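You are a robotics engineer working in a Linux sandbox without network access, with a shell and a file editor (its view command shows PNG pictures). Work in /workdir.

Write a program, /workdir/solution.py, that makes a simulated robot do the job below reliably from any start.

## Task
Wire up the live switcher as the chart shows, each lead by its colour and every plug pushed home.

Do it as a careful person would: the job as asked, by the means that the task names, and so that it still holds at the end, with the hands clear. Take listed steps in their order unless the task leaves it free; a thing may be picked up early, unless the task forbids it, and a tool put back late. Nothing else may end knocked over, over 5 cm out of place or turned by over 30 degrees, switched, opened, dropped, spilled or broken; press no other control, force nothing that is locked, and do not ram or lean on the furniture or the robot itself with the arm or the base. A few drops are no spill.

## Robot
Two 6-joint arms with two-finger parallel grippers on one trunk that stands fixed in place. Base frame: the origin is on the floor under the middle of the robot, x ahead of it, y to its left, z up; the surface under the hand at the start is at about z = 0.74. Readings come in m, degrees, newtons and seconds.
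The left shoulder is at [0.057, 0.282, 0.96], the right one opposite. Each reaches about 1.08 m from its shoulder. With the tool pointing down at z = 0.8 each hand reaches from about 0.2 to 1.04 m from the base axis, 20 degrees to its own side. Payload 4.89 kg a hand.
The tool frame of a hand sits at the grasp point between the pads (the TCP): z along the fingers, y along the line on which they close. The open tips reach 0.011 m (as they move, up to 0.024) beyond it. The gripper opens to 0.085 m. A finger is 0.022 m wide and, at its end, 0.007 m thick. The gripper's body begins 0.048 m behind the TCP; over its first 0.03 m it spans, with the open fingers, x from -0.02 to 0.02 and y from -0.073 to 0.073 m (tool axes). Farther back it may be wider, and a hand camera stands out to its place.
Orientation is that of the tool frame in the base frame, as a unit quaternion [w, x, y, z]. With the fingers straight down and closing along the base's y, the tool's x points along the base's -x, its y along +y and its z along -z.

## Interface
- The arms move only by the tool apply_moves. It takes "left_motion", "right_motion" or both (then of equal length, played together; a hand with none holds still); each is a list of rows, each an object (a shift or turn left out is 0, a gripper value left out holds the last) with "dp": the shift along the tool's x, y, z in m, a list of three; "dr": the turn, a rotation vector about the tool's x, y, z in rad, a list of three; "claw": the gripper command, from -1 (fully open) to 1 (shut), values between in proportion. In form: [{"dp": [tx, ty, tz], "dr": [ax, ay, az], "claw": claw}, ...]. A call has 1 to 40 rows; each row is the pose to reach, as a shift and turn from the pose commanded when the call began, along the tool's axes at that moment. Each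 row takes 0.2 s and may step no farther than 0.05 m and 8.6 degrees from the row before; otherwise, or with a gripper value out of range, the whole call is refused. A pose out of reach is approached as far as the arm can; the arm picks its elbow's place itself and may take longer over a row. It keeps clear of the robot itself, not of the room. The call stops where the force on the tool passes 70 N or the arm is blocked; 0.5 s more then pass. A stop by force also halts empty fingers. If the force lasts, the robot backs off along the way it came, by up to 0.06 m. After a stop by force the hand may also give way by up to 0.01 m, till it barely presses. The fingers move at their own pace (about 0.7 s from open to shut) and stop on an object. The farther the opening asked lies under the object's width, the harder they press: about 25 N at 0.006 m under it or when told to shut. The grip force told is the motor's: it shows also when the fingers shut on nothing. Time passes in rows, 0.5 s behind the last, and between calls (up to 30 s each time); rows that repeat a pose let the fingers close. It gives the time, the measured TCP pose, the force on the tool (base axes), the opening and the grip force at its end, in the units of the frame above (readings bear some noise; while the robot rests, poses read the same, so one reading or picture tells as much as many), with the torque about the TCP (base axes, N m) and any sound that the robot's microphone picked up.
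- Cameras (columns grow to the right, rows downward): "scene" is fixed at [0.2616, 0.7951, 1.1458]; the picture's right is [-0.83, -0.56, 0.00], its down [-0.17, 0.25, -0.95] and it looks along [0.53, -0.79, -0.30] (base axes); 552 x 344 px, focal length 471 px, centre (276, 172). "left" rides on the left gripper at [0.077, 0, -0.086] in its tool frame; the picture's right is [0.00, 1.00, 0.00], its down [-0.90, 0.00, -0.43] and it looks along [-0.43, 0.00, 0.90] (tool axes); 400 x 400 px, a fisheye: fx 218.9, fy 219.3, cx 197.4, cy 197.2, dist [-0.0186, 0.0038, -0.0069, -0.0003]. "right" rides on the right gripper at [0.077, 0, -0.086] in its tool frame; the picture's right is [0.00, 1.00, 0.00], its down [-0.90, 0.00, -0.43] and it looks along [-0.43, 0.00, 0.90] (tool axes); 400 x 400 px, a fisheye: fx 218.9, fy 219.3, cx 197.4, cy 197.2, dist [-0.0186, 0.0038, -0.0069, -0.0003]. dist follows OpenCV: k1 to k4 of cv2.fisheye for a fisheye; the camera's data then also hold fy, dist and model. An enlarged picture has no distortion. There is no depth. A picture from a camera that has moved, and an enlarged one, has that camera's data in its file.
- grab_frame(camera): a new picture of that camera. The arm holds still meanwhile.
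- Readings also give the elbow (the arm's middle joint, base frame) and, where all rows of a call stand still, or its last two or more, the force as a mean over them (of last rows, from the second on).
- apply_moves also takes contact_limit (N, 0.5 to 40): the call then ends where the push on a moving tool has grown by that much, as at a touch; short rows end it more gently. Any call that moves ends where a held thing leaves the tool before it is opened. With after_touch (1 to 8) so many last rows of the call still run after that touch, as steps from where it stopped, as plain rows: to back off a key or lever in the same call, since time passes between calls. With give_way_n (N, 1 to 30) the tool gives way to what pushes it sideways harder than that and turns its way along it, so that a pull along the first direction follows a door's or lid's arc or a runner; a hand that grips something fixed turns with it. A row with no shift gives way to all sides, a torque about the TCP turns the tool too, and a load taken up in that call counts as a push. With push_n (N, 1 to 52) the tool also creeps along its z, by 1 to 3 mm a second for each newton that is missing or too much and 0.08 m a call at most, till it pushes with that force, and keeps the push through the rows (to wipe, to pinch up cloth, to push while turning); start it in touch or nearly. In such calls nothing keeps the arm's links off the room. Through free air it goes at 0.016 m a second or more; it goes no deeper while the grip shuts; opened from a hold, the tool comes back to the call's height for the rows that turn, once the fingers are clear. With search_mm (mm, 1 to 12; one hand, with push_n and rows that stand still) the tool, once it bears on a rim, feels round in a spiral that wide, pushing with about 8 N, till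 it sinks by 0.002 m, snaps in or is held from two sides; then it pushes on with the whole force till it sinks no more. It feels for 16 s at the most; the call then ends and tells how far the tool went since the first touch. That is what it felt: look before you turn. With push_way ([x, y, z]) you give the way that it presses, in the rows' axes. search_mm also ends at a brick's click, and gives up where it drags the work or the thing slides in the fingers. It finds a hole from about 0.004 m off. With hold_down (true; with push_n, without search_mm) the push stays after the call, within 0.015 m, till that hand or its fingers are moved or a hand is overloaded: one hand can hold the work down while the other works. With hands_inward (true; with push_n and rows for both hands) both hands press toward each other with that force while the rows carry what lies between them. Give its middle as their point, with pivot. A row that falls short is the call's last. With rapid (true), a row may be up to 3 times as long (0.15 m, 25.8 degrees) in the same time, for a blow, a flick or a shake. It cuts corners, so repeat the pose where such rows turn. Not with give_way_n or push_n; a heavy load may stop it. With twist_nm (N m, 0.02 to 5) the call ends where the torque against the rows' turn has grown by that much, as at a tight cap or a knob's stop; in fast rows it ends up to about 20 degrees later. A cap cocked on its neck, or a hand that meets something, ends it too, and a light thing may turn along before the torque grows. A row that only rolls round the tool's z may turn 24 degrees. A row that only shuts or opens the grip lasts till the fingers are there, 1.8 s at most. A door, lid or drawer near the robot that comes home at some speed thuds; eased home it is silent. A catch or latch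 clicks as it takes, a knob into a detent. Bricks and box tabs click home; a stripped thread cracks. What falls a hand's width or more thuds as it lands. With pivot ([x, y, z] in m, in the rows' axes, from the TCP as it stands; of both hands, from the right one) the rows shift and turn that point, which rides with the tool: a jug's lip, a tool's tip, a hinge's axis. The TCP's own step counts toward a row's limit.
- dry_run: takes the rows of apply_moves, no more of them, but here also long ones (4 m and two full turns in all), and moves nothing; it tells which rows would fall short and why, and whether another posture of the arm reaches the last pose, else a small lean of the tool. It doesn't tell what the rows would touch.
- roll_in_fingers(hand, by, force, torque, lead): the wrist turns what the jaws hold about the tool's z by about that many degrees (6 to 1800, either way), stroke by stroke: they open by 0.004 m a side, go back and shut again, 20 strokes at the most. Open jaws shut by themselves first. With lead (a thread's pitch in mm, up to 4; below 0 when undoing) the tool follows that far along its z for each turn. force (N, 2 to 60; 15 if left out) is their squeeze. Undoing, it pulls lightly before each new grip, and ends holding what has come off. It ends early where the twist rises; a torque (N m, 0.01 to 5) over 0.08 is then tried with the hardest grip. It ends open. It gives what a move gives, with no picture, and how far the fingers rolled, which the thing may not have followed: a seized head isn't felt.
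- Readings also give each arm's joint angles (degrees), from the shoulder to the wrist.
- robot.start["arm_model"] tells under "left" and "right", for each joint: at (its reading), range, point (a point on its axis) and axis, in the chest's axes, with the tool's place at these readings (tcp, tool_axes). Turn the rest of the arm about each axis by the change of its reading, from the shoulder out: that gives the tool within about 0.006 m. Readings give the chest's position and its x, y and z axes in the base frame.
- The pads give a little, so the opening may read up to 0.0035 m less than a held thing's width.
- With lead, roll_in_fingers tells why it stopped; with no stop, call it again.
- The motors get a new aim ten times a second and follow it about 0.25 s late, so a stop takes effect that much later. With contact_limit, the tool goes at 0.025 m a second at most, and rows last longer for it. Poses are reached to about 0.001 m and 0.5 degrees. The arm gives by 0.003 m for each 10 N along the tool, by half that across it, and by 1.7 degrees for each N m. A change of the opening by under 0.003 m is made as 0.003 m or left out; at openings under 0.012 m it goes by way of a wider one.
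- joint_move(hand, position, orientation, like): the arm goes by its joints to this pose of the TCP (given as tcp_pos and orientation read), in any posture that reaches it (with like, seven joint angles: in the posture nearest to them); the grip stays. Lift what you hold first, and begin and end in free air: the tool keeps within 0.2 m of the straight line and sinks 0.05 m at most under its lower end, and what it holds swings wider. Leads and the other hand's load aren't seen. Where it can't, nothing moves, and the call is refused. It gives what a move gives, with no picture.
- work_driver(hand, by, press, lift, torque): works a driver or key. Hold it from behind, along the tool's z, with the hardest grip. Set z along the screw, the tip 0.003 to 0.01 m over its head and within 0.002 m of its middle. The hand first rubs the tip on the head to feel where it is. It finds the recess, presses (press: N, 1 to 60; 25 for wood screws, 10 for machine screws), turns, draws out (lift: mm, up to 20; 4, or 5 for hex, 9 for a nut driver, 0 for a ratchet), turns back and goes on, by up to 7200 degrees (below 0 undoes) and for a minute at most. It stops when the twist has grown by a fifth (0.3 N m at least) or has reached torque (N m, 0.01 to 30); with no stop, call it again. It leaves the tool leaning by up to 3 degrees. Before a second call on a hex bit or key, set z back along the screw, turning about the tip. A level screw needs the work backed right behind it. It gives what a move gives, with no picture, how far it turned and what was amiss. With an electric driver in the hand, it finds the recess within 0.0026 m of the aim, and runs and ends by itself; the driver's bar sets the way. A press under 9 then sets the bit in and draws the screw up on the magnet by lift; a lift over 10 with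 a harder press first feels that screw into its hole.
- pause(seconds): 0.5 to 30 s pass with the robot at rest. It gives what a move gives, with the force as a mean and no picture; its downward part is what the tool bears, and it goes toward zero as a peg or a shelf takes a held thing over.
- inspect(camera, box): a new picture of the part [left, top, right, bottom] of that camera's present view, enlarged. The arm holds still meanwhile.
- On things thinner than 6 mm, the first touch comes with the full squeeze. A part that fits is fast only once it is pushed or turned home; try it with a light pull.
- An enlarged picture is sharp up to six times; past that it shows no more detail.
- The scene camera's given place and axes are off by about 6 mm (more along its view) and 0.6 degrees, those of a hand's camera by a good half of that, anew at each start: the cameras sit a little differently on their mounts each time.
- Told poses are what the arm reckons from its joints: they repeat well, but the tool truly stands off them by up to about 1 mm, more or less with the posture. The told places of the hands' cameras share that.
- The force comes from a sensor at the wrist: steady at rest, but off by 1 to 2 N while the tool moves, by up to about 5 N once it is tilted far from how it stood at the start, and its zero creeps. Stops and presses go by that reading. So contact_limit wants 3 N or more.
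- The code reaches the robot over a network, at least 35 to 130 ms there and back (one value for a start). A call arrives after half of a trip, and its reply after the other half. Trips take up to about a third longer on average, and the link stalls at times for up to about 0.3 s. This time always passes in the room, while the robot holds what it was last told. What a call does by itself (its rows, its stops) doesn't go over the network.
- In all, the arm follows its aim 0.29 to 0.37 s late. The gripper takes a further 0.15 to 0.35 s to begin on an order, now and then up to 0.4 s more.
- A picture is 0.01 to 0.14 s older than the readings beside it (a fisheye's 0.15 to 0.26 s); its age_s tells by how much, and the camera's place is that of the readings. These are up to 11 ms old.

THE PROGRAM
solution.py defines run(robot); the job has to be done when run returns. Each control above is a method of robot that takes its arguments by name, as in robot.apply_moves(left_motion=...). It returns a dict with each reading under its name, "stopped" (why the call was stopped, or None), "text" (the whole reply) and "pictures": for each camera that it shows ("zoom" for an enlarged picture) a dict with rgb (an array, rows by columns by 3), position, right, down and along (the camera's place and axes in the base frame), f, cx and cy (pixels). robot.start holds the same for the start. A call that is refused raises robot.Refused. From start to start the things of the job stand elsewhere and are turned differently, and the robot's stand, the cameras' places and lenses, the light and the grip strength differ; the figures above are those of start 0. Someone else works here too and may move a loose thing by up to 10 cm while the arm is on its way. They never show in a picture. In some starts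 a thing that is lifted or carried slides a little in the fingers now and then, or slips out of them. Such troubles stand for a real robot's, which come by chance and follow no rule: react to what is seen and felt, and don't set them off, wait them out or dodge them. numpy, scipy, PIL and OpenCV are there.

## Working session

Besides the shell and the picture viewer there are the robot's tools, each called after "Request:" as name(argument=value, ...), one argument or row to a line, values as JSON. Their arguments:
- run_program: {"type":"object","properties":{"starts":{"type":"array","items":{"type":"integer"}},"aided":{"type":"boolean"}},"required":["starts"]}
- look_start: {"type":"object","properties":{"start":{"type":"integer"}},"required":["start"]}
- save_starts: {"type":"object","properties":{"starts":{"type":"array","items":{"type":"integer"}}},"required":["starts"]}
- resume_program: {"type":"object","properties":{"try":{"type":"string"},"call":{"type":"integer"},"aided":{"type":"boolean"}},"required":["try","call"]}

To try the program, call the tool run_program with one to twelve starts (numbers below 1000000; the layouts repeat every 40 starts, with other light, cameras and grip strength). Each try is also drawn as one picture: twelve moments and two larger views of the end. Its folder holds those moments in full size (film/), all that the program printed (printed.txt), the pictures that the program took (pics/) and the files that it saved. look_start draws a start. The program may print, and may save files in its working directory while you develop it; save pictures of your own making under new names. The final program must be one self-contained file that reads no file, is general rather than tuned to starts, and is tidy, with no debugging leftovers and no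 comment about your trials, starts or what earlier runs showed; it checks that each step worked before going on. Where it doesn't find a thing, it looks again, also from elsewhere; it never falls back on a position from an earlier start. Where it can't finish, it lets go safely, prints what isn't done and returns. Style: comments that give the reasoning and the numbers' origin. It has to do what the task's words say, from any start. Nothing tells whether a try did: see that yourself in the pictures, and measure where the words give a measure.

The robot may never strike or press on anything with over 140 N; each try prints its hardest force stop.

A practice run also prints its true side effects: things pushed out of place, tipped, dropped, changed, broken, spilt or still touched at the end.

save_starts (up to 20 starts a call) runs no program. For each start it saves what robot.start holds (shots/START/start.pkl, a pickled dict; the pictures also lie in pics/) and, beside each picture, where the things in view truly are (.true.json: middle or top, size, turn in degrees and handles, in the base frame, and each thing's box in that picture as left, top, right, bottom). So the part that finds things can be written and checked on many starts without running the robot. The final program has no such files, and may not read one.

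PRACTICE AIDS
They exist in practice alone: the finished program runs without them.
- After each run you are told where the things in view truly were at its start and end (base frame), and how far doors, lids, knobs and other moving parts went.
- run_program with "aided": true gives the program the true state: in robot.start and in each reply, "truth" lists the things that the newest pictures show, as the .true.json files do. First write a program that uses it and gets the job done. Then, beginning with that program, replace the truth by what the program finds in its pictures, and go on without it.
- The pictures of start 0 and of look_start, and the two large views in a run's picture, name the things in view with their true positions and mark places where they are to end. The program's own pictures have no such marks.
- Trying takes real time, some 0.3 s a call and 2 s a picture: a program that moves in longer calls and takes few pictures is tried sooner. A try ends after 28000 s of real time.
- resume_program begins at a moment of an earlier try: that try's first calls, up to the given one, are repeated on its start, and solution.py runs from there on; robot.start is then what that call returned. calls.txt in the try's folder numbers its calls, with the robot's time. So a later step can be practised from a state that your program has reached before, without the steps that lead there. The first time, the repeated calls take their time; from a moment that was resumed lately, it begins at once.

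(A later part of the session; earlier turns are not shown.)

```bash
cd /workdir && sed -n 895,1352p solution.py
```

```text
                print(f"chart: {fitting[0]} - {colour} - {ports[colour]}")

    # ------------------------------------------------------------ choosing what to do next

    def ends(self, colour):
        """A lead's sockets, from right to left; none until both have been found."""
        ends = [self.sockets.get(name) for name in self.leads[colour]]
        return sorted(ends, key=lambda socket: socket.pose.p[1]) if all(ends) else []

    def open_ends(self, colour):
        return [socket for socket in self.ends(colour) if not socket.plugged]

    @property
    def unfinished(self):
        return [colour for colour in self.leads if self.open_ends(colour)]

    def on_free_desk(self, place):
        """Before or between the devices; colours elsewhere belong to the chart, the keys or the room."""
        local = [(socket.pose.inverse()(place), socket.half_width) for socket in self.sockets.values()]
        return -0.26 < place[0] - self.middle[0] < 0.15 and all(x < 0 or abs(y) > half for (x, y, _), half in local)

    def survey(self):
        """The loose plugs by colour. Where one is missing, the fingers may hide it: look from elsewhere."""
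        lying = {colour: [] for colour in self.unfinished}

        def missing(colour):
            return len(lying[colour]) < len(self.open_ends(colour))

        for hand in self.hands:
            self.travel(hand, self.home(hand))
        for ahead, outward in ((0, 0), (0.03, 0.13), (-0.06, -0.1)):
            for hand in self.hands:
                if not any(map(missing, lying)):
                    return lying
                if outward:
                    self.travel(hand, self.home(hand).shifted([ahead, outward * hand.outward, 0]))
                view = hand.look_around()
                for colour in filter(missing, lying):
                    kind = self.ends(colour)[0].kind
                    # Beyond a hand's own half of the desk its view is too slanting to place a plug well.
                    places = [place for place in plug_spots(view, colour, kind)
                              if abs(place[1] - hand.pose.p[1]) < 0.28 and self.on_free_desk(place)]
                    for place in places[:4]:
                        if missing(colour) and all(np.linalg.norm(place - plug.p) > 0.025 for plug in lying[colour]):
                            plug, share = find_plug(hand.look(place, 0.05), colour, kind, place)
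                            if share > 0.55:
                                lying[colour].append(plug)
        return lying

    def span(self, colour):
        return self.ends(colour)[-1].pose.p[1] - self.ends(colour)[0].pose.p[1]

    def pair_up(self, lying):
        """(colour, socket, plug) for each open socket, with no lead crossing itself; None for an unseen plug."""
        for colour, plugs in lying.items():
            ends = self.open_ends(colour)
            plugs = sorted(plugs, key=lambda plug: plug.p[1]) + [None] * (len(ends) - len(plugs))
            if plugs[0] and not plugs[-1] and plugs[0].p[1] > ends[0].pose.p[1] + self.span(colour) / 2:
                plugs.reverse()
            yield from ((colour, socket, plug) for socket, plug in zip(ends, plugs))

    def choose(self, pairs):
        """The pair to do next. The weights, in metres of way, only rank the reasons against each other."""
        def out_of_reach():
            return {socket.name for _, socket, plug in pairs if plug and not self.plan_grasp(plug, socket.kind)}

        def cost(pair):
            colour, socket, plug = pair
            socket.plugged = True
            buried = out_of_reach() - stuck - {socket.name}
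            socket.plugged = False
            other_stuck = bool(stuck & set(self.leads[colour])) and socket.name not in stuck
            return ((np.linalg.norm(plug.p - socket.pose.p) if plug else 0.4)
                    + 2 * self.span(colour)             # long leads then pass round the short ones' loops
                    + 0.7 * len(buried)                 # plugs that would end up under this one
                    # A stiff cord pushes its other plug along, which does harm in the crowd at the switcher.
                    + 1.0 * (socket.name in DEVICES)
                    + 1.8 * other_stuck                 # drawing a plug clear is easier with both ends loose
                    + 0.15 * self.tries[socket.name])

        stuck = out_of_reach()
        return min(pairs, key=cost)

    # ------------------------------------------------------------ taking and moving a plug

    def plan_hand(self, place, yaw, opening):
        """The tool's pose with its fingers on the desk round a place, or None if it has no room there."""
        # Loose plugs are known exactly and give way, so they need no margin.
        neighbours = [(plug, 0.005 - kind.length / 2, kind.length / 2 - 0.005, kind.width / 2 - 0.005, 0)
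                      for plug, kind in self.loose if np.linalg.norm((plug.p - place)[:2]) > 0.01]
        tools = (gripping(place, yaw, lean) for lean in (LEAN, 25, 35) if abs(yaw) < MOST_YAW)
        return next((tool for tool in tools if self.room_for(tool, opening, neighbours) > 0.004), None)

    def plan_grasp(self, plug, kind):
        return self.plan_hand(plug([-0.002, 0, 0]), plug.yaw, kind.width + PLAY)

    def last_resort(self, socket):
        """After three failures at a socket, a doubtful grip is tried rather than refused."""
        return self.tries[socket.name] > 3

    def pinch(self, hand, tool, width, more=0.002):
        """Feels for the desk, and shuts the jaws just above it on a thing of this width.

        Gives False if the fingers stood on a cord, and so hold only the thing's top.
        """
        hand.carry(tool.shifted(0.04 * UP))
        hand.move(tool.shifted(-0.003 * UP), pace=0.005, contact_limit=4)
        short = hand.pose.p[2] - tool.p[2]
        if short > CORD + 0.0015:
            raise Trouble(f"the fingers met something {short:.3f} m above the desk")
        hand.move(tool.shifted((short + 0.0012) * UP))
        hand.grip(0)
        if not -0.0035 < hand.gap - width < more:      # the pads give, so the opening reads short
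            raise Trouble(f"the jaws shut to {hand.gap:.4f} m instead of {width:.4f} m")
        return short < CORD - 0.0015

    def pick(self, hand, colour, kind, plug):
        """Takes hold of a lying plug; gives its pose in the tool's frame, and whether the grip is deep."""
        self.travel(hand, self.plan_grasp(plug, kind).shifted(0.085 * UP), kind.width + PLAY)
        plug, share = find_plug(hand.look(plug.p, 0.055), colour, kind, plug.p)
        tool = self.plan_grasp(plug, kind)
        if share < 0.5:
            raise Trouble(f"the {colour} plug isn't where it was")
        if tool is None:
            raise Trouble(f"there is no room for the fingers round the {colour} plug")
        deep = self.pinch(hand, tool, kind.width)
        # Shutting has centred the plug and lined it up with the pads.
        held = hand.pose.inverse() * plug
        tipped = np.degrees(np.arctan2(held.R[2, 0], -held.R[0, 0]))
        return Pose(held.p * [1, 0, 1], turn("y", tipped) @ np.diag([-1.0, 1.0, -1.0])), deep

    def lift_free(self, hand, colour, socket, grasped):
        """Lifts a held plug. If another cord comes up on it, puts it back and gives False.

        Such a cord would be carried to the socket and prise its own plug out.
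        """
        lying = hand.pose
        hand.carry(Pose([*lying.p[:2], DESK + CARRY_HEIGHT], lying.R))
        view = hand.look(hand.pose(grasped([0.01, 0, 0])), 0.04)
        if covered_length(view, colour, socket.kind, hand.pose * grasped) < CORD / 2 or self.last_resort(socket):
            return True
        hand.move(lying, pace=0.005, contact_limit=4)
        self.let_go(hand)
        return False

    def cord_hold(self, view, colour, near):
        """The stretch of a lying cord nearest to a place that a hand has room for, and the tool's pose there."""
        def cost(spot, crowding):
            failures = sum(np.linalg.norm(spot.p - place) < 0.02 for place in self.failed_holds)
            return np.linalg.norm(spot.p - near) + crowding + 0.1 * failures, spot

        plugged = [socket.pose.p for socket in self.ends(colour) if socket.plugged]
        # The open fingers span 0.034 m; failing that, no other cord may be between the pads.
        options = [cost(spot, crowding) for clear, crowding in ((0.034, 0), (0.018, 0.15))
                   for spot in cord_spots(view, colour, clear)]
        for _, spot in sorted(options, key=lambda option: option[0]):
            # Near a plugged end the cord hangs in the air.
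            if self.on_free_desk(spot.p) and all(np.linalg.norm(spot.p - p) > 0.11 for p in plugged):
                tool = self.plan_hand(spot.p, spot.yaw, 0.02)
                if tool:
                    return spot, tool
        raise Trouble(f"the {colour} cord can't be taken either")

    def free_place(self, view, colour, socket):
        """A place on the desk before a socket with room for the hand and the least of other leads round it."""
        others = other_leads(view, colour)
        patch = grid(np.arange(-0.03, 0.03, 0.001), np.arange(-0.025, 0.025, 0.001), [0.0])

        def cost(offset):
            place = socket.pose(offset + [-0.085, 0, socket.kind.height / 2 - SOCKET_HEIGHT])
            # A plug that is laid down by its cord ends up to 0.01 m and 15 degrees off.
            cramped = np.mean([not self.plan_grasp(Pose(place + [0.01, 0, 0], turn("z", yaw)), socket.kind)
                               for yaw in (-15, 0, 15)])
            return cramped + view.look_up(others, place + patch).mean() + 0.7 * np.linalg.norm(offset), place

        offsets = grid([0, -0.02, -0.04, -0.06], np.arange(-0.045, 0.05, 0.015), [0.0]).reshape(-1, 3)
        return min(map(cost, offsets), key=lambda option: option[0])[1]

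    def set_aside(self, hand, colour, socket, grasped):
        """Puts a held plug down at a free place, where it can be taken better."""
        hand.carry(*self.route(hand.pose, before_socket(socket, grasped), CARRY_HEIGHT)[:-1])
        down = Pose(self.free_place(hand.look_around(), colour, socket)) * grasped.inverse()
        hand.carry(Pose([*down.p[:2], hand.pose.p[2]], down.R))
        hand.move(down.shifted(0.001 * UP), pace=0.005, contact_limit=4)
        self.let_go(hand)

    def pull_clear(self, hand, colour, socket, plug, back=0.0):
        """Brings a plug that is hidden or can't be taken to a free place, by its cord.

        It is first drawn `back` by so much, out from under what lies on it.
        """
        near = plug([-socket.kind.length / 2 - BOOT - 0.013, 0, 0]) if plug else socket.pose.p
        self.travel(hand, Pose([self.middle[0] - 0.14, near[1], DESK + 0.22], tool_axes(0, LEAN)))
        view = hand.look_around()
        place, (spot, tool) = self.free_place(view, colour, socket), self.cord_hold(view, colour, near)
        self.travel(hand, tool.shifted(0.085 * UP), 0.02)
        try:
            spot, tool = self.cord_hold(hand.look(spot.p, 0.06), colour, near)
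            hand.go(tool.shifted(0.085 * UP))
            self.pinch(hand, tool, CORD, more=0.004)        # the boot may be between the pads
        except Trouble:
            self.failed_holds.append(spot.p)
            raise
        # An unseen plug is taken to lie under something, a little farther along the cord.
        plug = Pose(plug.p, turn("z", plug.yaw)) if plug else spot * Pose([0.05, 0, 0])
        # The cord keeps its bend, so the plug goes with the hand as if it were held: over the plugged
        # cords to its place, and turned toward the devices as far as the wrist goes.
        spin = np.clip(spot.yaw - plug.yaw, -MOST_YAW, MOST_YAW) - spot.yaw
        grasped, start = plug.inverse() * hand.pose, plug([-back, 0, 0])
        path = [Pose(start + share * (place - start) + lift * UP, turn("z", plug.yaw + share**2 * spin)) * grasped
                for share, lift in ((0, 0.015), (0.15, 0.06), (0.5, 0.06), (0.8, 0.06), (1, 0.06), (1, 0.008))]
        hand.move(*path, pace=0.01, contact_limit=5)        # a cord that gets taut ends it early
        self.lay_down(hand)

    def let_go(self, hand):
        """Opens only so far that the fingers stay clear of the next plug, and lifts the hand."""
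        if hand.shut:       # a bent cord needs more, or it stays wedged between the pads
            hand.grip(0.036 if hand.gap < 2 * CORD else hand.gap + 0.011)
        above = hand.pose.shifted([-0.015, 0, 0.065])
        hand.move(hand.pose.shifted([-0.002, 0, 0.008]))        # off whatever the fingers bear on
        if not hand.move(above, pace=0.02, contact_limit=4):    # something still hangs on a finger
            hand.grip(min(hand.gap + 0.02, FULL_OPENING))
            hand.move(above, pace=0.02, contact_limit=6)

    def lay_down(self, hand):
        """Puts what a hand holds on the desk, away from the devices, and lifts the hand clear."""
        if hand.shut and hand.gap > 0.002 and hand.pose.p[2] > DESK + 0.035:
            faces = [s.pose.p[0] for s in self.sockets.values() if abs(s.pose.p[1] - hand.pose.p[1]) < 0.12]
            back = max(hand.pose.p[0] + 0.11 - min(faces, default=np.inf), 0)
            hand.move(hand.pose.shifted([-back, 0, 0]), pace=0.01, contact_limit=8)
            down = DESK + TIP_REACH + 0.003 - hand.pose.p[2]
            hand.move(hand.pose.shifted(down * UP), pace=0.005, contact_limit=4)
        if hand.pose.p[2] < DESK + 0.1 or hand.shut:
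            self.let_go(hand)

    # ------------------------------------------------------------ plugging in

    def sight(self, hand, colour, socket, grasped):
        """Finds plug and hole in one picture; gives the plug's pose in the tool's frame.

        The hole shows only in the slit between the fingers, so the hand steps aside if it isn't there.
        """
        kind, start = socket.kind, hand.pose
        for aside in (0, 0.006, -0.006):
            if aside:
                hand.carry(start.shifted(aside * socket.pose.R[:, 1]))
            view = hand.look(hand.pose(grasped([0.02, 0, 0])), 0.04)
            held, share = held_plug(view, colour, kind, hand.pose, grasped)
            # A plug that sits squarely shows over three quarters of its outline; a poorer fit makes a poor aim.
            if share < (0.45 if self.last_resort(socket) else 0.68) or hand.gap < kind.width - 0.004:
                raise Trouble(f"the {colour} plug doesn't sit squarely between the fingers")
            pose, share = fit_socket(view, kind, socket.pose, 0.007 + abs(aside))
            if share > 0.55:
                socket.pose = pose
                return held
        raise Trouble(f"the socket {socket.name} isn't where it was")

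    def line_up(self, hand, colour, socket, grasped):
        """Sets the plug straight before its hole.

        Gives the tool's pose with the tip in the hole's mouth, and the plug's pose in the tool's frame.
        """
        kind = socket.kind
        for _ in range(3):
            held = self.sight(hand, colour, socket, grasped)
            way, mouth = socket.pose.R[:, 0], socket.pose * Pose([-kind.nose, 0, 0]) * held.inverse()
            if self.room_for(mouth.shifted(kind.tip * way), kind.width) < -0.004:
                raise Trouble(f"the {colour} plug sits so that the hand would meet a device")
            before = mouth.shifted(-0.022 * way)        # from nearer, the plug hides the hole
            distance, angle = gap_between(hand.pose, before)
            if distance < 0.003 and angle < 2.5:
                break
            hand.carry(before)
        return mouth, held

    def touch(self, hand, mouth, way):
        """Brings the tip against what is before it; gives how much farther than expected that is."""
        hand.move(mouth.shifted(-0.007 * way), pace=0.005, contact_limit=4)
        hand.move(mouth.shifted(-0.005 * way), contact_limit=4)     # anew from rest, for the last 0.5 mm
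        hand.move(mouth.shifted(0.012 * way), pace=0.001, contact_limit=3)
        return (hand.pose.p - mouth.p) @ way - 0.0015               # the arm gives by that much till it stops

    def sticks(self, hand, way):
        """A light pull tells whether a held plug's tip is in; a harder one would drag the device along."""
        hand.press(1, way)
        return not hand.move(hand.pose.shifted(-0.01 * way), pace=0.001, contact_limit=5)

    def push_home(self, hand, socket, held):
        """Pushes until the latch snaps or nothing gives; a light device may first slide back to its rail."""
        way, kind = socket.pose.R[:, 0], socket.kind
        # Nothing may end 0.05 m out of place. The switcher stands at the rail; a device far before it is
        # held to the desk by a push that slopes down: by the hole's play over the tip's length, as more would bind.
        far = self.middle[0] - socket.pose.p[0] > 0.04
        slope = np.degrees(0.0013 / kind.tip) if far else 0
        hand.heard -= {"snap"}
        for force in (20, 26, 32, 32, 32, 32):      # push fits take 30 N at most
            before = hand.pose.p
            hand.press(force, socket.pose.R @ turn("y", slope)[:, 0])
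            if "snap" in hand.heard or (force > 30 and (hand.pose.p - before) @ way < 0.001):
                break
        plug, snapped = hand.pose * held, "snap" in hand.heard
        socket.plugged = snapped or self.sticks(hand, way)
        # The plug tells where the face is now, and the rail has squared a device that slid.
        # Without a snap, a plug is home only if it was so before and has come as deep again.
        face = plug([kind.length / 2 if socket.plugged else kind.nose, 0, 0])
        deeper = (face - socket.pose.p) @ way
        socket.latched = snapped or (socket.latched and socket.plugged and deeper > -0.003)
        if deeper > 0 or socket.latched:
            slid = abs(deeper) > 0.006 and socket.name in DEVICES       # more than the pads give
            socket.pose = Pose([*face[:2], DESK + SOCKET_HEIGHT], np.eye(3) if slid else socket.pose.R)

    def insert(self, hand, colour, socket, grasped):
        """Carries a held plug to its socket and pushes it home, with another aim after each miss."""
        hand.carry(*self.route(hand.pose, before_socket(socket, grasped), CARRY_HEIGHT))
        # The hole takes a tip that is 1.5 mm off, so these aims leave no gap between them.
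        for aside, up in ((0, 0), (0, -0.002), (0, 0.002), (0.002, 0), (-0.002, 0)):
            mouth, held = self.line_up(hand, colour, socket, grasped)
            way, across, _ = socket.pose.R.T
            # The face is felt beside the hole, where the tip can't slip in. The hole is where the line
            # of sight to it, which falls by about 1 in 2, meets that face.
            farther = self.touch(hand, mouth.shifted(0.005 * across), way)
            socket.pose = socket.pose.shifted(farther * way)
            self.touch(hand, mouth.shifted(farther * way + aside * across + (up - 0.45 * farther) * UP), way)
            self.push_home(hand, socket, held)
            if socket.plugged:
                self.let_go(hand)
                return
            hand.carry(hand.pose.shifted(-(socket.kind.tip + 0.01) * way))
        raise Trouble(f"the {colour} plug didn't go into {socket.name}")

    def plug_next(self):
        """Surveys the desk anew, since each cord moves its neighbours, and deals with one plug."""
        pairs = list(self.pair_up(self.survey()))
        self.loose = [(plug, socket.kind) for _, socket, plug in pairs if plug]
        colour, socket, plug = self.choose(pairs)
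        self.loose = [(other, kind) for other, kind in self.loose if other is not plug]
        hand = self.hand_for(np.mean([pose.p[1] for pose in (socket.pose, plug) if pose]))
        kind = socket.kind
        self.tries[socket.name] += 1
        # After two failures with a plug as it lies, it gets a new place.
        if not (plug and self.plan_grasp(plug, kind) and self.tries[socket.name] % 3):
            self.pull_clear(hand, colour, socket, plug)
            return
        grasped, deep = self.pick(hand, colour, kind, plug)
        if not self.lift_free(hand, colour, socket, grasped):
            self.pull_clear(hand, colour, socket, plug, back=kind.length + kind.tip + 0.01)
        elif not deep and not self.last_resort(socket):     # held by its top, it would tip under the push
            self.set_aside(hand, colour, socket, grasped)
        else:
            self.insert(hand, colour, socket, grasped)
            if not socket.latched:      # it has slid in the fingers, so it needs a new grip
                self.check(colour, socket)

    @property
    def popped(self):
        """A plug pops when it is pulled out of its latch."""
        return any("pop" in hand.heard for hand in self.hands)

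    def check(self, colour, socket):
        """Looks whether a plug is still in, and seats it again if it is unlatched, proud or askew."""
        hand, kind = self.hand_for(socket.pose.p[1]), socket.kind
        seat = socket.pose * Pose([-kind.length / 2, 0, 0])
        for aside in (0.0, 0.04):
            self.travel(hand, gripping(seat([-0.02, aside, 0]), seat.yaw, tips_at=DESK + 0.11), kind.width + PLAY)
            view = hand.look(seat.p, 0.055)
            plug, share = max((find_plug(view, colour, kind, seat([-out, 0, 0]), seat.yaw + np.array([-10, 0, 10]))
                               for out in ([0] if socket.latched else [0, 0.02])), key=lambda fit: fit[1])
            if share > 0.55:
                break
        else:
            if not socket.latched or fit_socket(view, kind, socket.pose, 0.012)[1] > 0.6:
                socket.plugged = socket.latched = False
            return
        yaw = face_yaw(view, socket.pose.p)
        # A seated plug is seen within 0.002 m and 2 degrees of where it was left.
        if not socket.latched or seat.inverse()(plug.p)[0] < -0.002 or abs(plug.yaw - yaw) > 3:
            socket.pose = Pose(socket.pose.p, turn("z", yaw))
            self.reseat(hand, colour, socket, plug)

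    def reseat(self, hand, colour, socket, plug):
        """Squares a plug about its tip and pushes it home; a jammed one is drawn out and put in anew."""
        kind, way = socket.kind, socket.pose.R[:, 0]
        front = [*plug([kind.length / 2, 0, 0])[:2], DESK + SOCKET_HEIGHT]
        square = Pose(front, socket.pose.R) * Pose([-kind.length / 2, 0, 0])
        tool = gripping(square([-0.003, 0, 0]), square.yaw, tips_at=square.p[2] - kind.height / 2)
        round_it = tool.shifted((plug.p - square.p) * [1, 1, 0])
        hand.carry(round_it.shifted(0.05 * UP), round_it)
        hand.move(tool, pace=0.002, contact_limit=8)
        hand.grip(0)
        held = hand.pose.inverse() * square
        self.push_home(hand, socket, held)
        if socket.plugged and not socket.latched:
            hand.move(hand.pose.shifted(-0.012 * way), pace=0.001, contact_limit=15)
            socket.plugged = self.sticks(hand, way)
            if socket.plugged:      # the device came along, or the plug is only half out
                self.push_home(hand, socket, held)
        if socket.plugged:
            self.let_go(hand)
        else:
            hand.carry(hand.pose.shifted(-kind.tip * way))
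            self.insert(hand, colour, socket, held)

    # ------------------------------------------------------------ the whole

    def wire_up(self):
        """Plugs in what is still open and checks it all; after a trouble it looks the devices over anew."""
        troubled = False
        for _ in range(2 * len(self.leads) + MOST_TROUBLES):
            try:
                if troubled:    # a device may have been moved
                    self.find_sockets()
                    troubled = False
                if self.unfinished and not self.popped:
                    self.plug_next()
                    continue
                for hand in self.hands:
                    hand.heard.clear()
                for colour in self.leads:
                    for socket in self.ends(colour):
                        if socket.plugged:
                            self.check(colour, socket)
                if not self.unfinished and not self.popped:
                    return
            except Trouble as trouble:
                print("once more, as", trouble)
                troubled = True
                for hand in self.hands:
                    self.lay_down(hand)

    def work(self):
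        for hand in self.hands:
            self.calibrate(hand)
        for _ in range(2):      # what wasn't found or read the first time gets a second round
            self.find_sockets()
            self.read_chart()
            self.wire_up()
            if not self.left_undone():
                break
        for hand in self.hands:
            self.travel(hand, self.home(hand))

    def left_undone(self):
        unread = [f"the {colour} lead, whose row wasn't read" for colour in HUES if colour not in self.leads]
        return unread + [f"the {colour} plug at {name}" for colour, names in self.leads.items() for name in names
                         if not (name in self.sockets and self.sockets[name].latched)]


def run(robot):
    job = Job(robot)
    try:
        job.work()
    except Trouble as trouble:
        print("giving up, as", trouble)
        for hand in job.hands:
            with suppress(Trouble):
                job.lay_down(hand)
    undone = job.left_undone()
    print("not done: " + "; ".join(undone) if undone else "done: every plug is home")
```

```bash
cd /workdir/runs/059_start30033 && python3 -c "
from PIL import Image
ims=[Image.open('film/'+n) for n in ['04_194s.png','07_603s.png','08_744s.png','09_872s.png','10_1076s.png','11_1211s.png']]
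print(ims[0].size)
w,h=ims[0].size
o=Image.new('RGB',(w*2,h*3))
for i,m in enumerate(ims): o.paste(m,((i%2)*w,(i//2)*h))
o.save('/tmp/m30033.png')
"; ls pics | wc -l; ls pics | grep png | tr '\n' ' ' | cut -c1-6000
```

```text
(640, 400)
554
000_left.png 000_right.png 000_scene.png 002_zoom.png 005_zoom.png 007_zoom.png 008_zoom.png 009_zoom.png 010_zoom.png 011_zoom.png 014_zoom.png 015_zoom.png 017_zoom.png 018_zoom.png 019_zoom.png 020_zoom.png 022_zoom.png 024_zoom.png 025_zoom.png 028_zoom.png 029_zoom.png 030_zoom.png 031_zoom.png 032_zoom.png 033_zoom.png 034_zoom.png 035_zoom.png 036_zoom.png 037_zoom.png 042_left.png 043_left.png 044_zoom.png 045_zoom.png 046_zoom.png 048_zoom.png 049_zoom.png 050_right.png 051_zoom.png 052_zoom.png 053_zoom.png 056_zoom.png 064_zoom.png 067_zoom.png 069_zoom.png 070_zoom.png 088_left.png 089_zoom.png 090_zoom.png 091_zoom.png 092_zoom.png 093_zoom.png 094_right.png 095_zoom.png 096_zoom.png 099_zoom.png 107_zoom.png 109_zoom.png 111_zoom.png 113_zoom.png 133_zoom.png 151_zoom.png 152_zoom.png 158_zoom.png 159_zoom.png 160_zoom.png 161_zoom.png 163_zoom.png 164_zoom.png 165_zoom.png 167_zoom.png 168_zoom.png 169_zoom.png 170_zoom.png 173_zoom.png 174_zoom.png 178_zoom.png 180_zoom.png 183_zoom.png 185_zoom.png 186_zoom.png 188_zoom.png 191_zoom.png 195_zoom.png 196_zoom.png 198_zoom.png 199_zoom.png 202_zoom.png 203_zoom.png 205_zoom.png 206_zoom.png 207_zoom.png 209_zoom.png 210_zoom.png 215_zoom.png 216_zoom.png 219_left.png 220_left.png 221_zoom.png 222_zoom.png 223_zoom.png 224_zoom.png 225_zoom.png 226_right.png 227_zoom.png 228_zoom.png 231_left.png 233_right.png 235_left.png 236_zoom.png 238_right.png 242_left.png 244_zoom.png 255_zoom.png 256_zoom.png 257_zoom.png 258_zoom.png 259_zoom.png 261_zoom.png 262_zoom.png 264_zoom.png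 266_zoom.png 267_zoom.png 268_zoom.png 269_zoom.png 271_zoom.png 272_zoom.png 274_zoom.png 276_zoom.png 279_zoom.png 280_zoom.png 284_zoom.png 286_zoom.png 287_zoom.png 289_zoom.png 294_zoom.png 296_zoom.png 297_zoom.png 299_zoom.png 301_zoom.png 302_zoom.png 303_zoom.png 305_zoom.png 306_zoom.png 309_zoom.png 312_left.png 313_zoom.png 314_zoom.png 315_zoom.png 316_zoom.png 317_zoom.png 318_right.png 319_right.png 320_zoom.png 321_zoom.png 323_left.png 325_right.png 328_left.png 331_right.png 334_zoom.png 341_zoom.png 343_zoom.png 345_zoom.png 359_left.png 360_zoom.png 361_zoom.png 362_zoom.png 363_zoom.png 364_right.png 365_right.png 366_zoom.png 367_zoom.png 369_left.png 371_right.png 372_right.png 375_left.png 376_zoom.png 381_right.png 384_zoom.png 391_zoom.png 393_zoom.png 394_zoom.png 396_zoom.png 411_left.png 412_zoom.png 413_zoom.png 414_zoom.png 415_right.png 416_zoom.png 417_zoom.png 419_left.png 421_zoom.png 436_left.png 437_zoom.png 438_zoom.png 439_zoom.png 440_right.png 441_zoom.png 442_zoom.png 444_zoom.png 445_zoom.png 452_zoom.png 454_zoom.png 456_zoom.png 473_zoom.png 474_zoom.png 497_left.png 498_zoom.png 499_zoom.png 500_right.png 501_zoom.png 502_zoom.png 504_left.png 507_zoom.png 521_left.png 522_zoom.png 523_zoom.png 524_right.png 525_zoom.png 526_zoom.png 529_zoom.png 530_zoom.png 536_zoom.png 537_zoom.png 539_zoom.png 541_zoom.png 555_left.png 556_left.png 557_zoom.png 558_zoom.png 559_right.png 560_zoom.png 562_zoom.png 568_zoom.png 570_zoom.png 572_zoom.png 587_left.png 588_zoom.png 589_right.png 590_zoom.png 592_zoom.png 598_zoom.png 599_zoom.png 601_zoom.png 602_zoom.png 604_zoom.png 618_left.png 619_zoom.png 621_zoom.png 627_zoom.png 630_zoom.png 632_zoom.png 644_zoom.png 646_zoom.png 648_zoom.png 649_zoom.png 651_zoom.png 654_zoom.png 656_zoom.png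 658_zoom.png 659_zoom.png 662_zoom.png 665_zoom.png 668_left.png 669_zoom.png 671_zoom.png 672_zoom.png 678_zoom.png 680_zoom.png 682_zoom.png 698_zoom.png 700_zoom.png 702_zoom.png 704_zoom.png 707_zoom.png 709_zoom.png 711_zoom.png 717_zoom.png 
```

View /tmp/m30033.png

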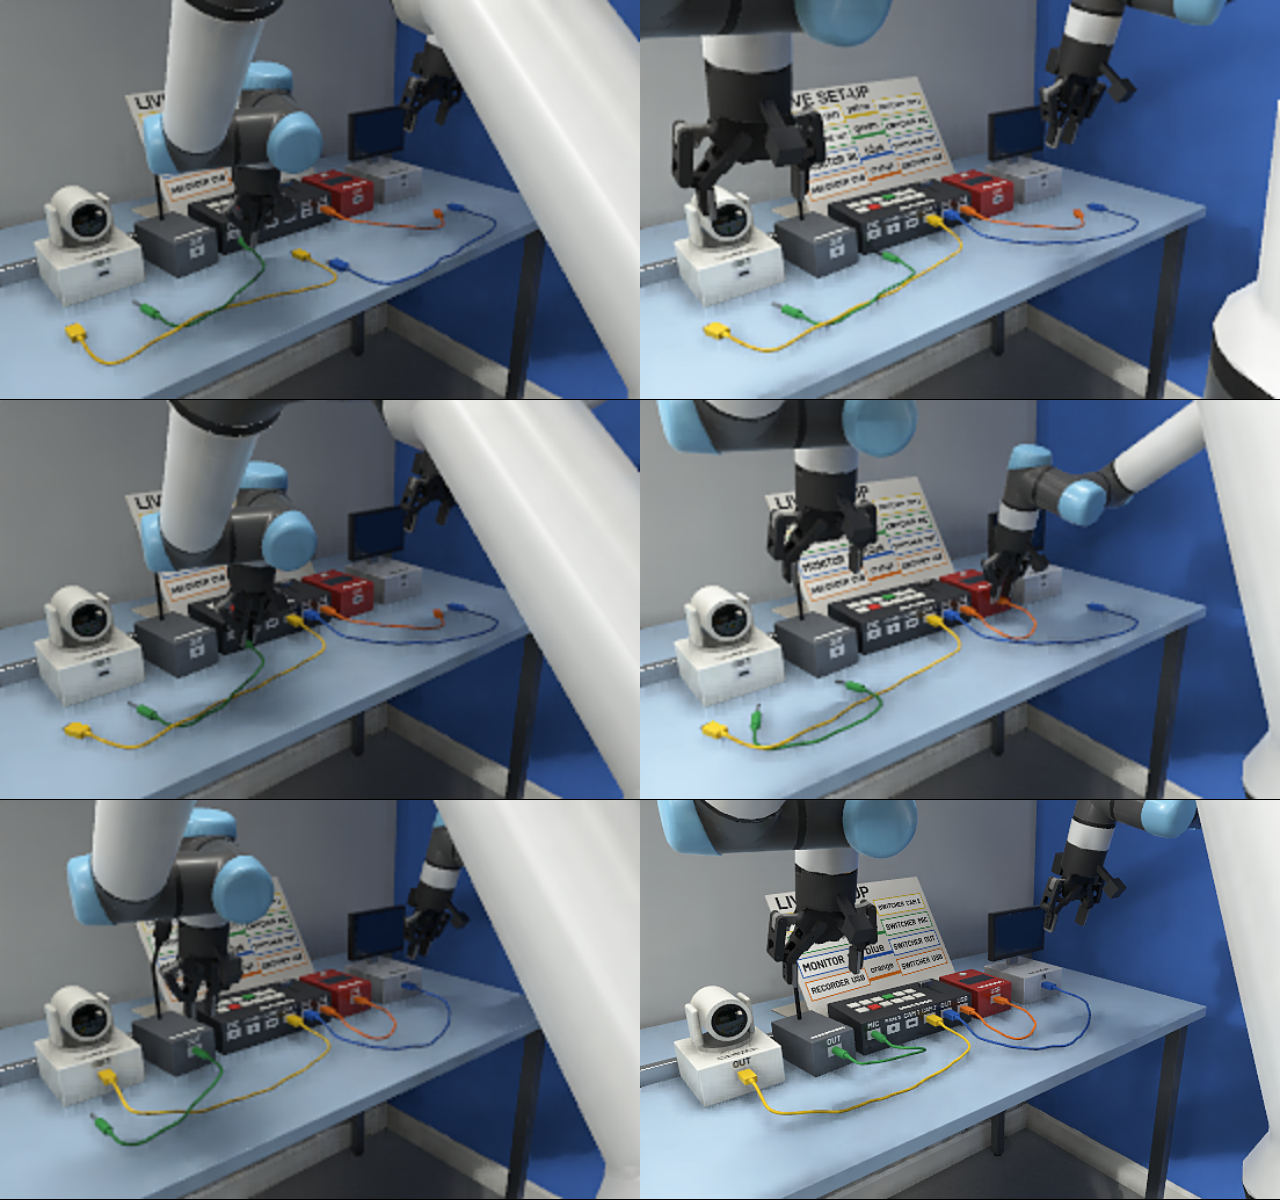

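```bash
cd /workdir/runs/059_start30033 && python3 -c "
from PIL import Image, ImageDraw
ns=[99,107,109,111,113,133,151,152,444,445,452,454,456,473,474,592,598,599,601,602,604,644,646,648]
o=Image.new('RGB',(6*260,4*260))
for i,n in enumerate(ns):
    m=Image.open('pics/%03d_zoom.png'%n).convert('RGB'); m.thumbnail((260,260))
    ImageDraw.Draw(m).text((4,4),str(n),fill=(255,0,0))
    o.paste(m,((i%6)*260,(i//6)*260))
o.save('/tmp/z30033.png')
"
```

```text
(no output)
```

View /tmp/z30033.png

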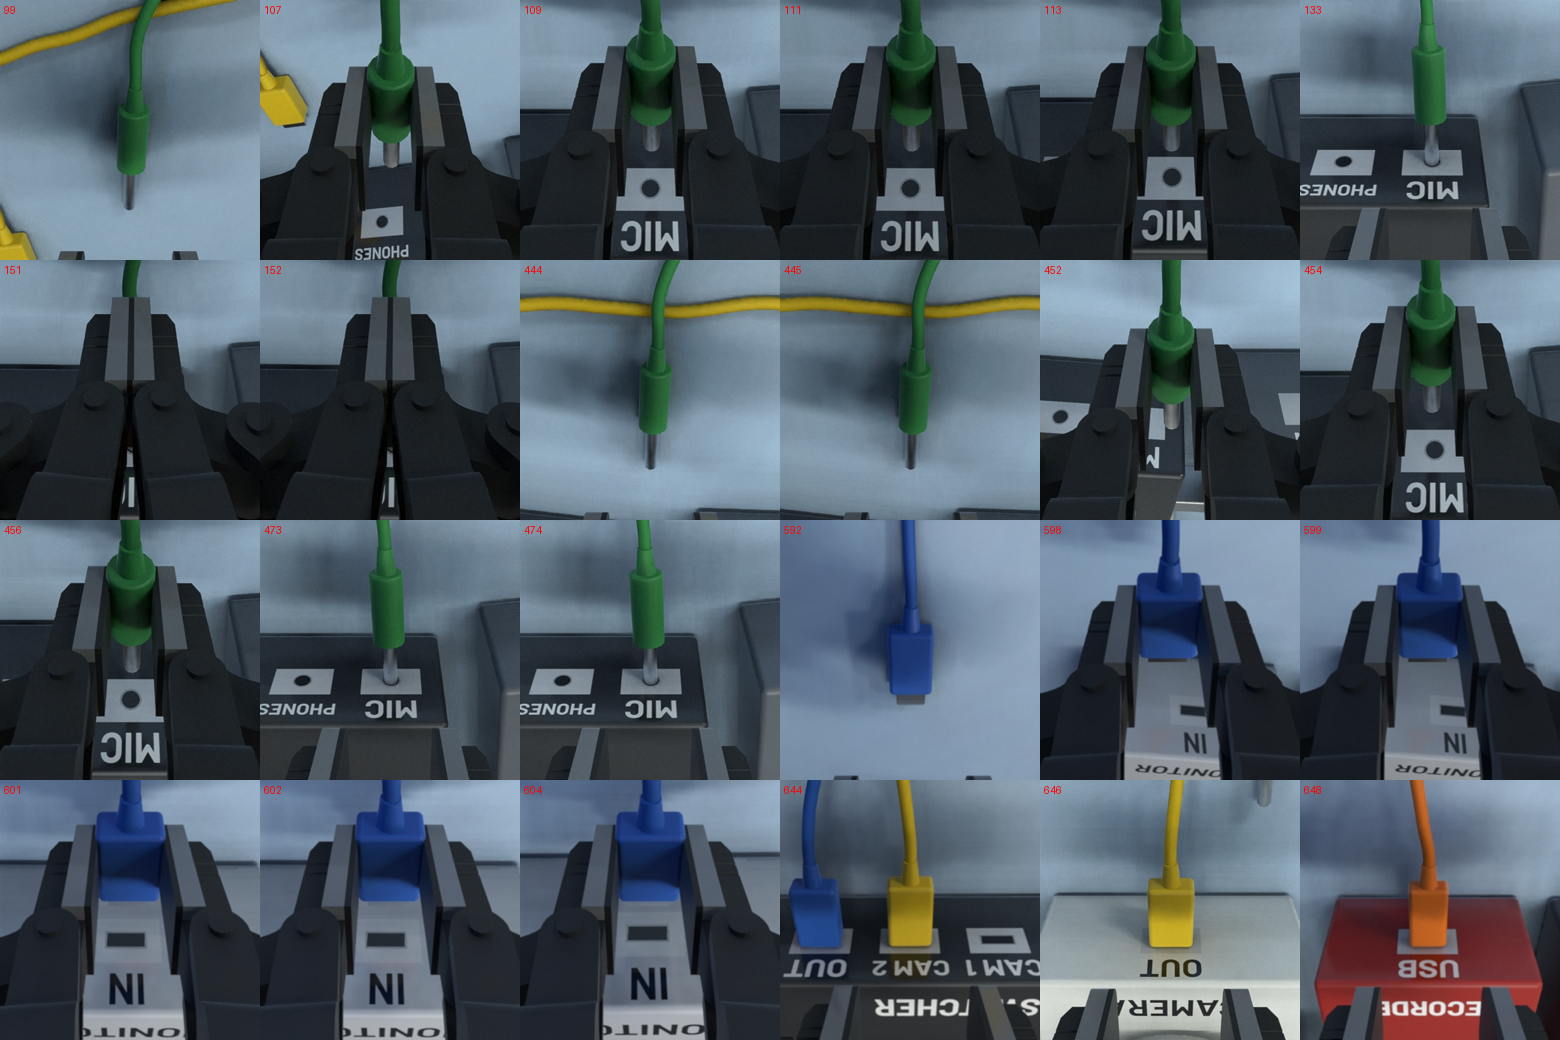

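```bash
cd /workdir && cat build.py; ls src src_056 2>/dev/null; ls | head -80; ls runs | grep -E "start[0-9]*$" | awk -F'start' '$2%40==33'
```

```text
import sys,glob
# usage: build.py [devfile...]  -> solution.py
parts=[open(f).read() for f in sorted(glob.glob('src/*.py'))]+[open(f).read() for f in sys.argv[1:]]
open('solution.py','w').write(''.join(parts))
compile(open('solution.py').read(),'solution.py','exec')
src:
00_head.py
10_geom.py
20_things.py
30_sockets.py
40_reading.py
50_hand.py
60_job.py

src_056:
00_head.py
10_geom.py
20_things.py
30_sockets.py
40_reading.py
50_hand.py
60_job.py
__pycache__
build.py
data.py
dbg.py
dev
e1.py
e2.py
e40.py
e41.py
ed.py
g1.py
lib0.py
log.txt
mont.py
off.pkl
patches.pkl
pick_views.py
pics
runs
scan_caught.py
shots
sm.py
sol_dev.py
solution.py
solution_033.py
solution_042.py
solution_056.py
src
src_016
src_022
src_027
src_032
src_042
src_047
src_056
src_old
start0
sv.py
t1.py
t10.py
t11.py
t12.py
t13.py
t14.py
t15.py
t16.py
t17.py
t18.py
t19.py
t2.py
t20.py
t21.py
t22.py
t23.py
t24.py
t25.py
t3.py
t4.py
t5.py
t6.py
t7.py
t8.py
t9.py
v
033_start33
040_start73
059_start30033
```

```bash
cd /workdir && sed -n 1,140p solution.py
```

```text
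"""Wires up the live switcher as its chart shows.

The hands' cameras find the sockets and read their labels and the chart. Then, one plug at a time,
the desk is surveyed, a plug is taken from above, plug and hole are sighted in one picture, the face
is felt for, and the plug is pushed until its latch snaps. In the end every plug is looked at again.

The cameras give no depth, so things are placed by their known sizes and heights. Lengths are in
metres, angles in degrees unless they are spreads of a fit, and all poses are in the base frame
unless it says otherwise.
"""
import itertools
import re
from collections import Counter
from contextlib import suppress
from dataclasses import dataclass

import cv2
import numpy as np
from scipy import ndimage
from scipy.spatial.transform import Rotation

UP = np.array([0.0, 0.0, 1.0])


# ---------------------------------------------------------------- geometry

def turn(axis, degrees):
    return Rotation.from_euler(axis, degrees, degrees=True).as_matrix()


def tool_axes(yaw, lean):
    """Fingers down and closing across `yaw`, their tips swung ahead by `lean`."""
    return turn("z", yaw) @ turn("y", -lean) @ np.diag([-1.0, 1.0, -1.0])


class Pose:
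    """A frame: origin p, axes in the columns of R."""

    def __init__(self, p, R=np.eye(3)):
        self.p, self.R = np.array(p, float), np.array(R, float)

    def __call__(self, points):
        return np.asarray(points) @ self.R.T + self.p

    def __mul__(self, other):
        return Pose(self(other.p), self.R @ other.R)

    def inverse(self):
        return Pose(-self.R.T @ self.p, self.R.T)

    def shifted(self, by):
        return Pose(self.p + by, self.R)

    def nudged(self, six):
        """Shifted and turned along its own axes."""
        return self * Pose(six[:3], Rotation.from_rotvec(six[3:6]).as_matrix())

    @property
    def yaw(self):
        return np.degrees(np.arctan2(self.R[1, 0], self.R[0, 0]))


def gap_between(a, b):
    """Distance (m) and angle (degrees) from one pose to another."""
    return np.linalg.norm(a.p - b.p), np.degrees(Rotation.from_matrix(a.R.T @ b.R).magnitude())


def grid(*ranges):
    """All combinations of the given coordinates; the last axis holds the point."""
    return np.stack(np.meshgrid(*ranges, indexing="ij"), -1).squeeze()


class View:
    """A picture with its camera. `shift` corrects the told place of the camera."""

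    def __init__(self, picture, shift=0.0, desk_colour=None):
        self.rgb, self.desk_colour = picture["rgb"].astype(np.float32), desk_colour
        self.place = np.array(picture["position"]) + shift
        self.axes = np.array([picture[k] for k in ("right", "down", "along")])
        self.focal = np.array([picture["f"], picture.get("fy", picture["f"])])
        self.centre = np.array([picture["cx"], picture["cy"]]) - 0.5    # pixel middles are whole
        self.dist = picture["dist"] if picture.get("model") == "fisheye" else None

    @property
    def pose(self):
        return Pose(self.place, Rotation.from_matrix(self.axes.T).as_matrix())

    def project(self, points):
        seen = (np.asarray(points) - self.place) @ self.axes.T
        if self.dist is None:
            return self.centre + self.focal * seen[..., :2] / np.maximum(seen[..., 2:], 1e-3)
        radius = np.linalg.norm(seen[..., :2], axis=-1, keepdims=True) + 1e-9
        angle = np.arctan2(radius, seen[..., 2:])
        bent = angle * (1 + sum(k * angle ** (2 * i + 2) for i, k in enumerate(self.dist)))
        return self.centre + self.focal * seen[..., :2] * bent / radius

    def scale(self, point):
        """Pixels per metre at a point."""
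        return self.focal[0] / ((point - self.place) @ self.axes[2])

    def shows(self, pixels):
        return np.all((pixels >= 0) & (pixels <= np.array(self.rgb.shape[1::-1]) - 1), axis=-1)

    def look_up(self, image, points):
        return sample(image, self.project(points))


def sample(image, pixels):
    """Bilinear values at pixel positions; the border's value outside the image."""
    where = [pixels[..., 1], pixels[..., 0]]
    if image.ndim == 2:
        return ndimage.map_coordinates(image, where, order=1, mode="nearest")
    return np.stack([sample(image[..., c], pixels) for c in range(image.shape[2])], -1)


def blur(image, sigma):
    return cv2.GaussianBlur(image, (0, 0), sigma)


# ---------------------------------------------------------------- fitting outlines

def edge_offsets(image, pixels, normals, reach):
    """Where along each normal the image falls most steeply, and by how much it falls."""
    steps = np.arange(-reach - 3, reach + 3.01, 0.5)
    tangents = normals[:, ::-1] * [1, -1]
    line = pixels[:, None] + steps[:, None] * normals[:, None]
    profile = np.mean([sample(image, line + k * tangents[:, None]) for k in (-1.5, 0, 1.5)], 0)
    slope = -ndimage.gaussian_filter1d(profile, 2.0, axis=1, order=1, mode="nearest")
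    # Of two like edges the one nearer to the expected place wins.
    best = 6 + np.argmax((slope * (1 - 0.4 * (steps / (reach + 3)) ** 2))[:, 6:-6], axis=1)
    rows = np.arange(len(pixels))
    before, at, after = (slope[rows, best + k] for k in (-1, 0, 1))
    between = np.clip(0.5 * (after - before) / np.maximum(2 * at - before - after, 1e-9), -1, 1)
    fall = profile[rows, best - 6] - profile[rows, best + 6]
    return steps[best] + 0.5 * between, np.where((at >= before) & (at >= after), fall, 0)


def fit_pose(view, image, outline, guess, spread, reaches, least_fall):
    """Moves a model until its outline lies on the edges in `image`.
```

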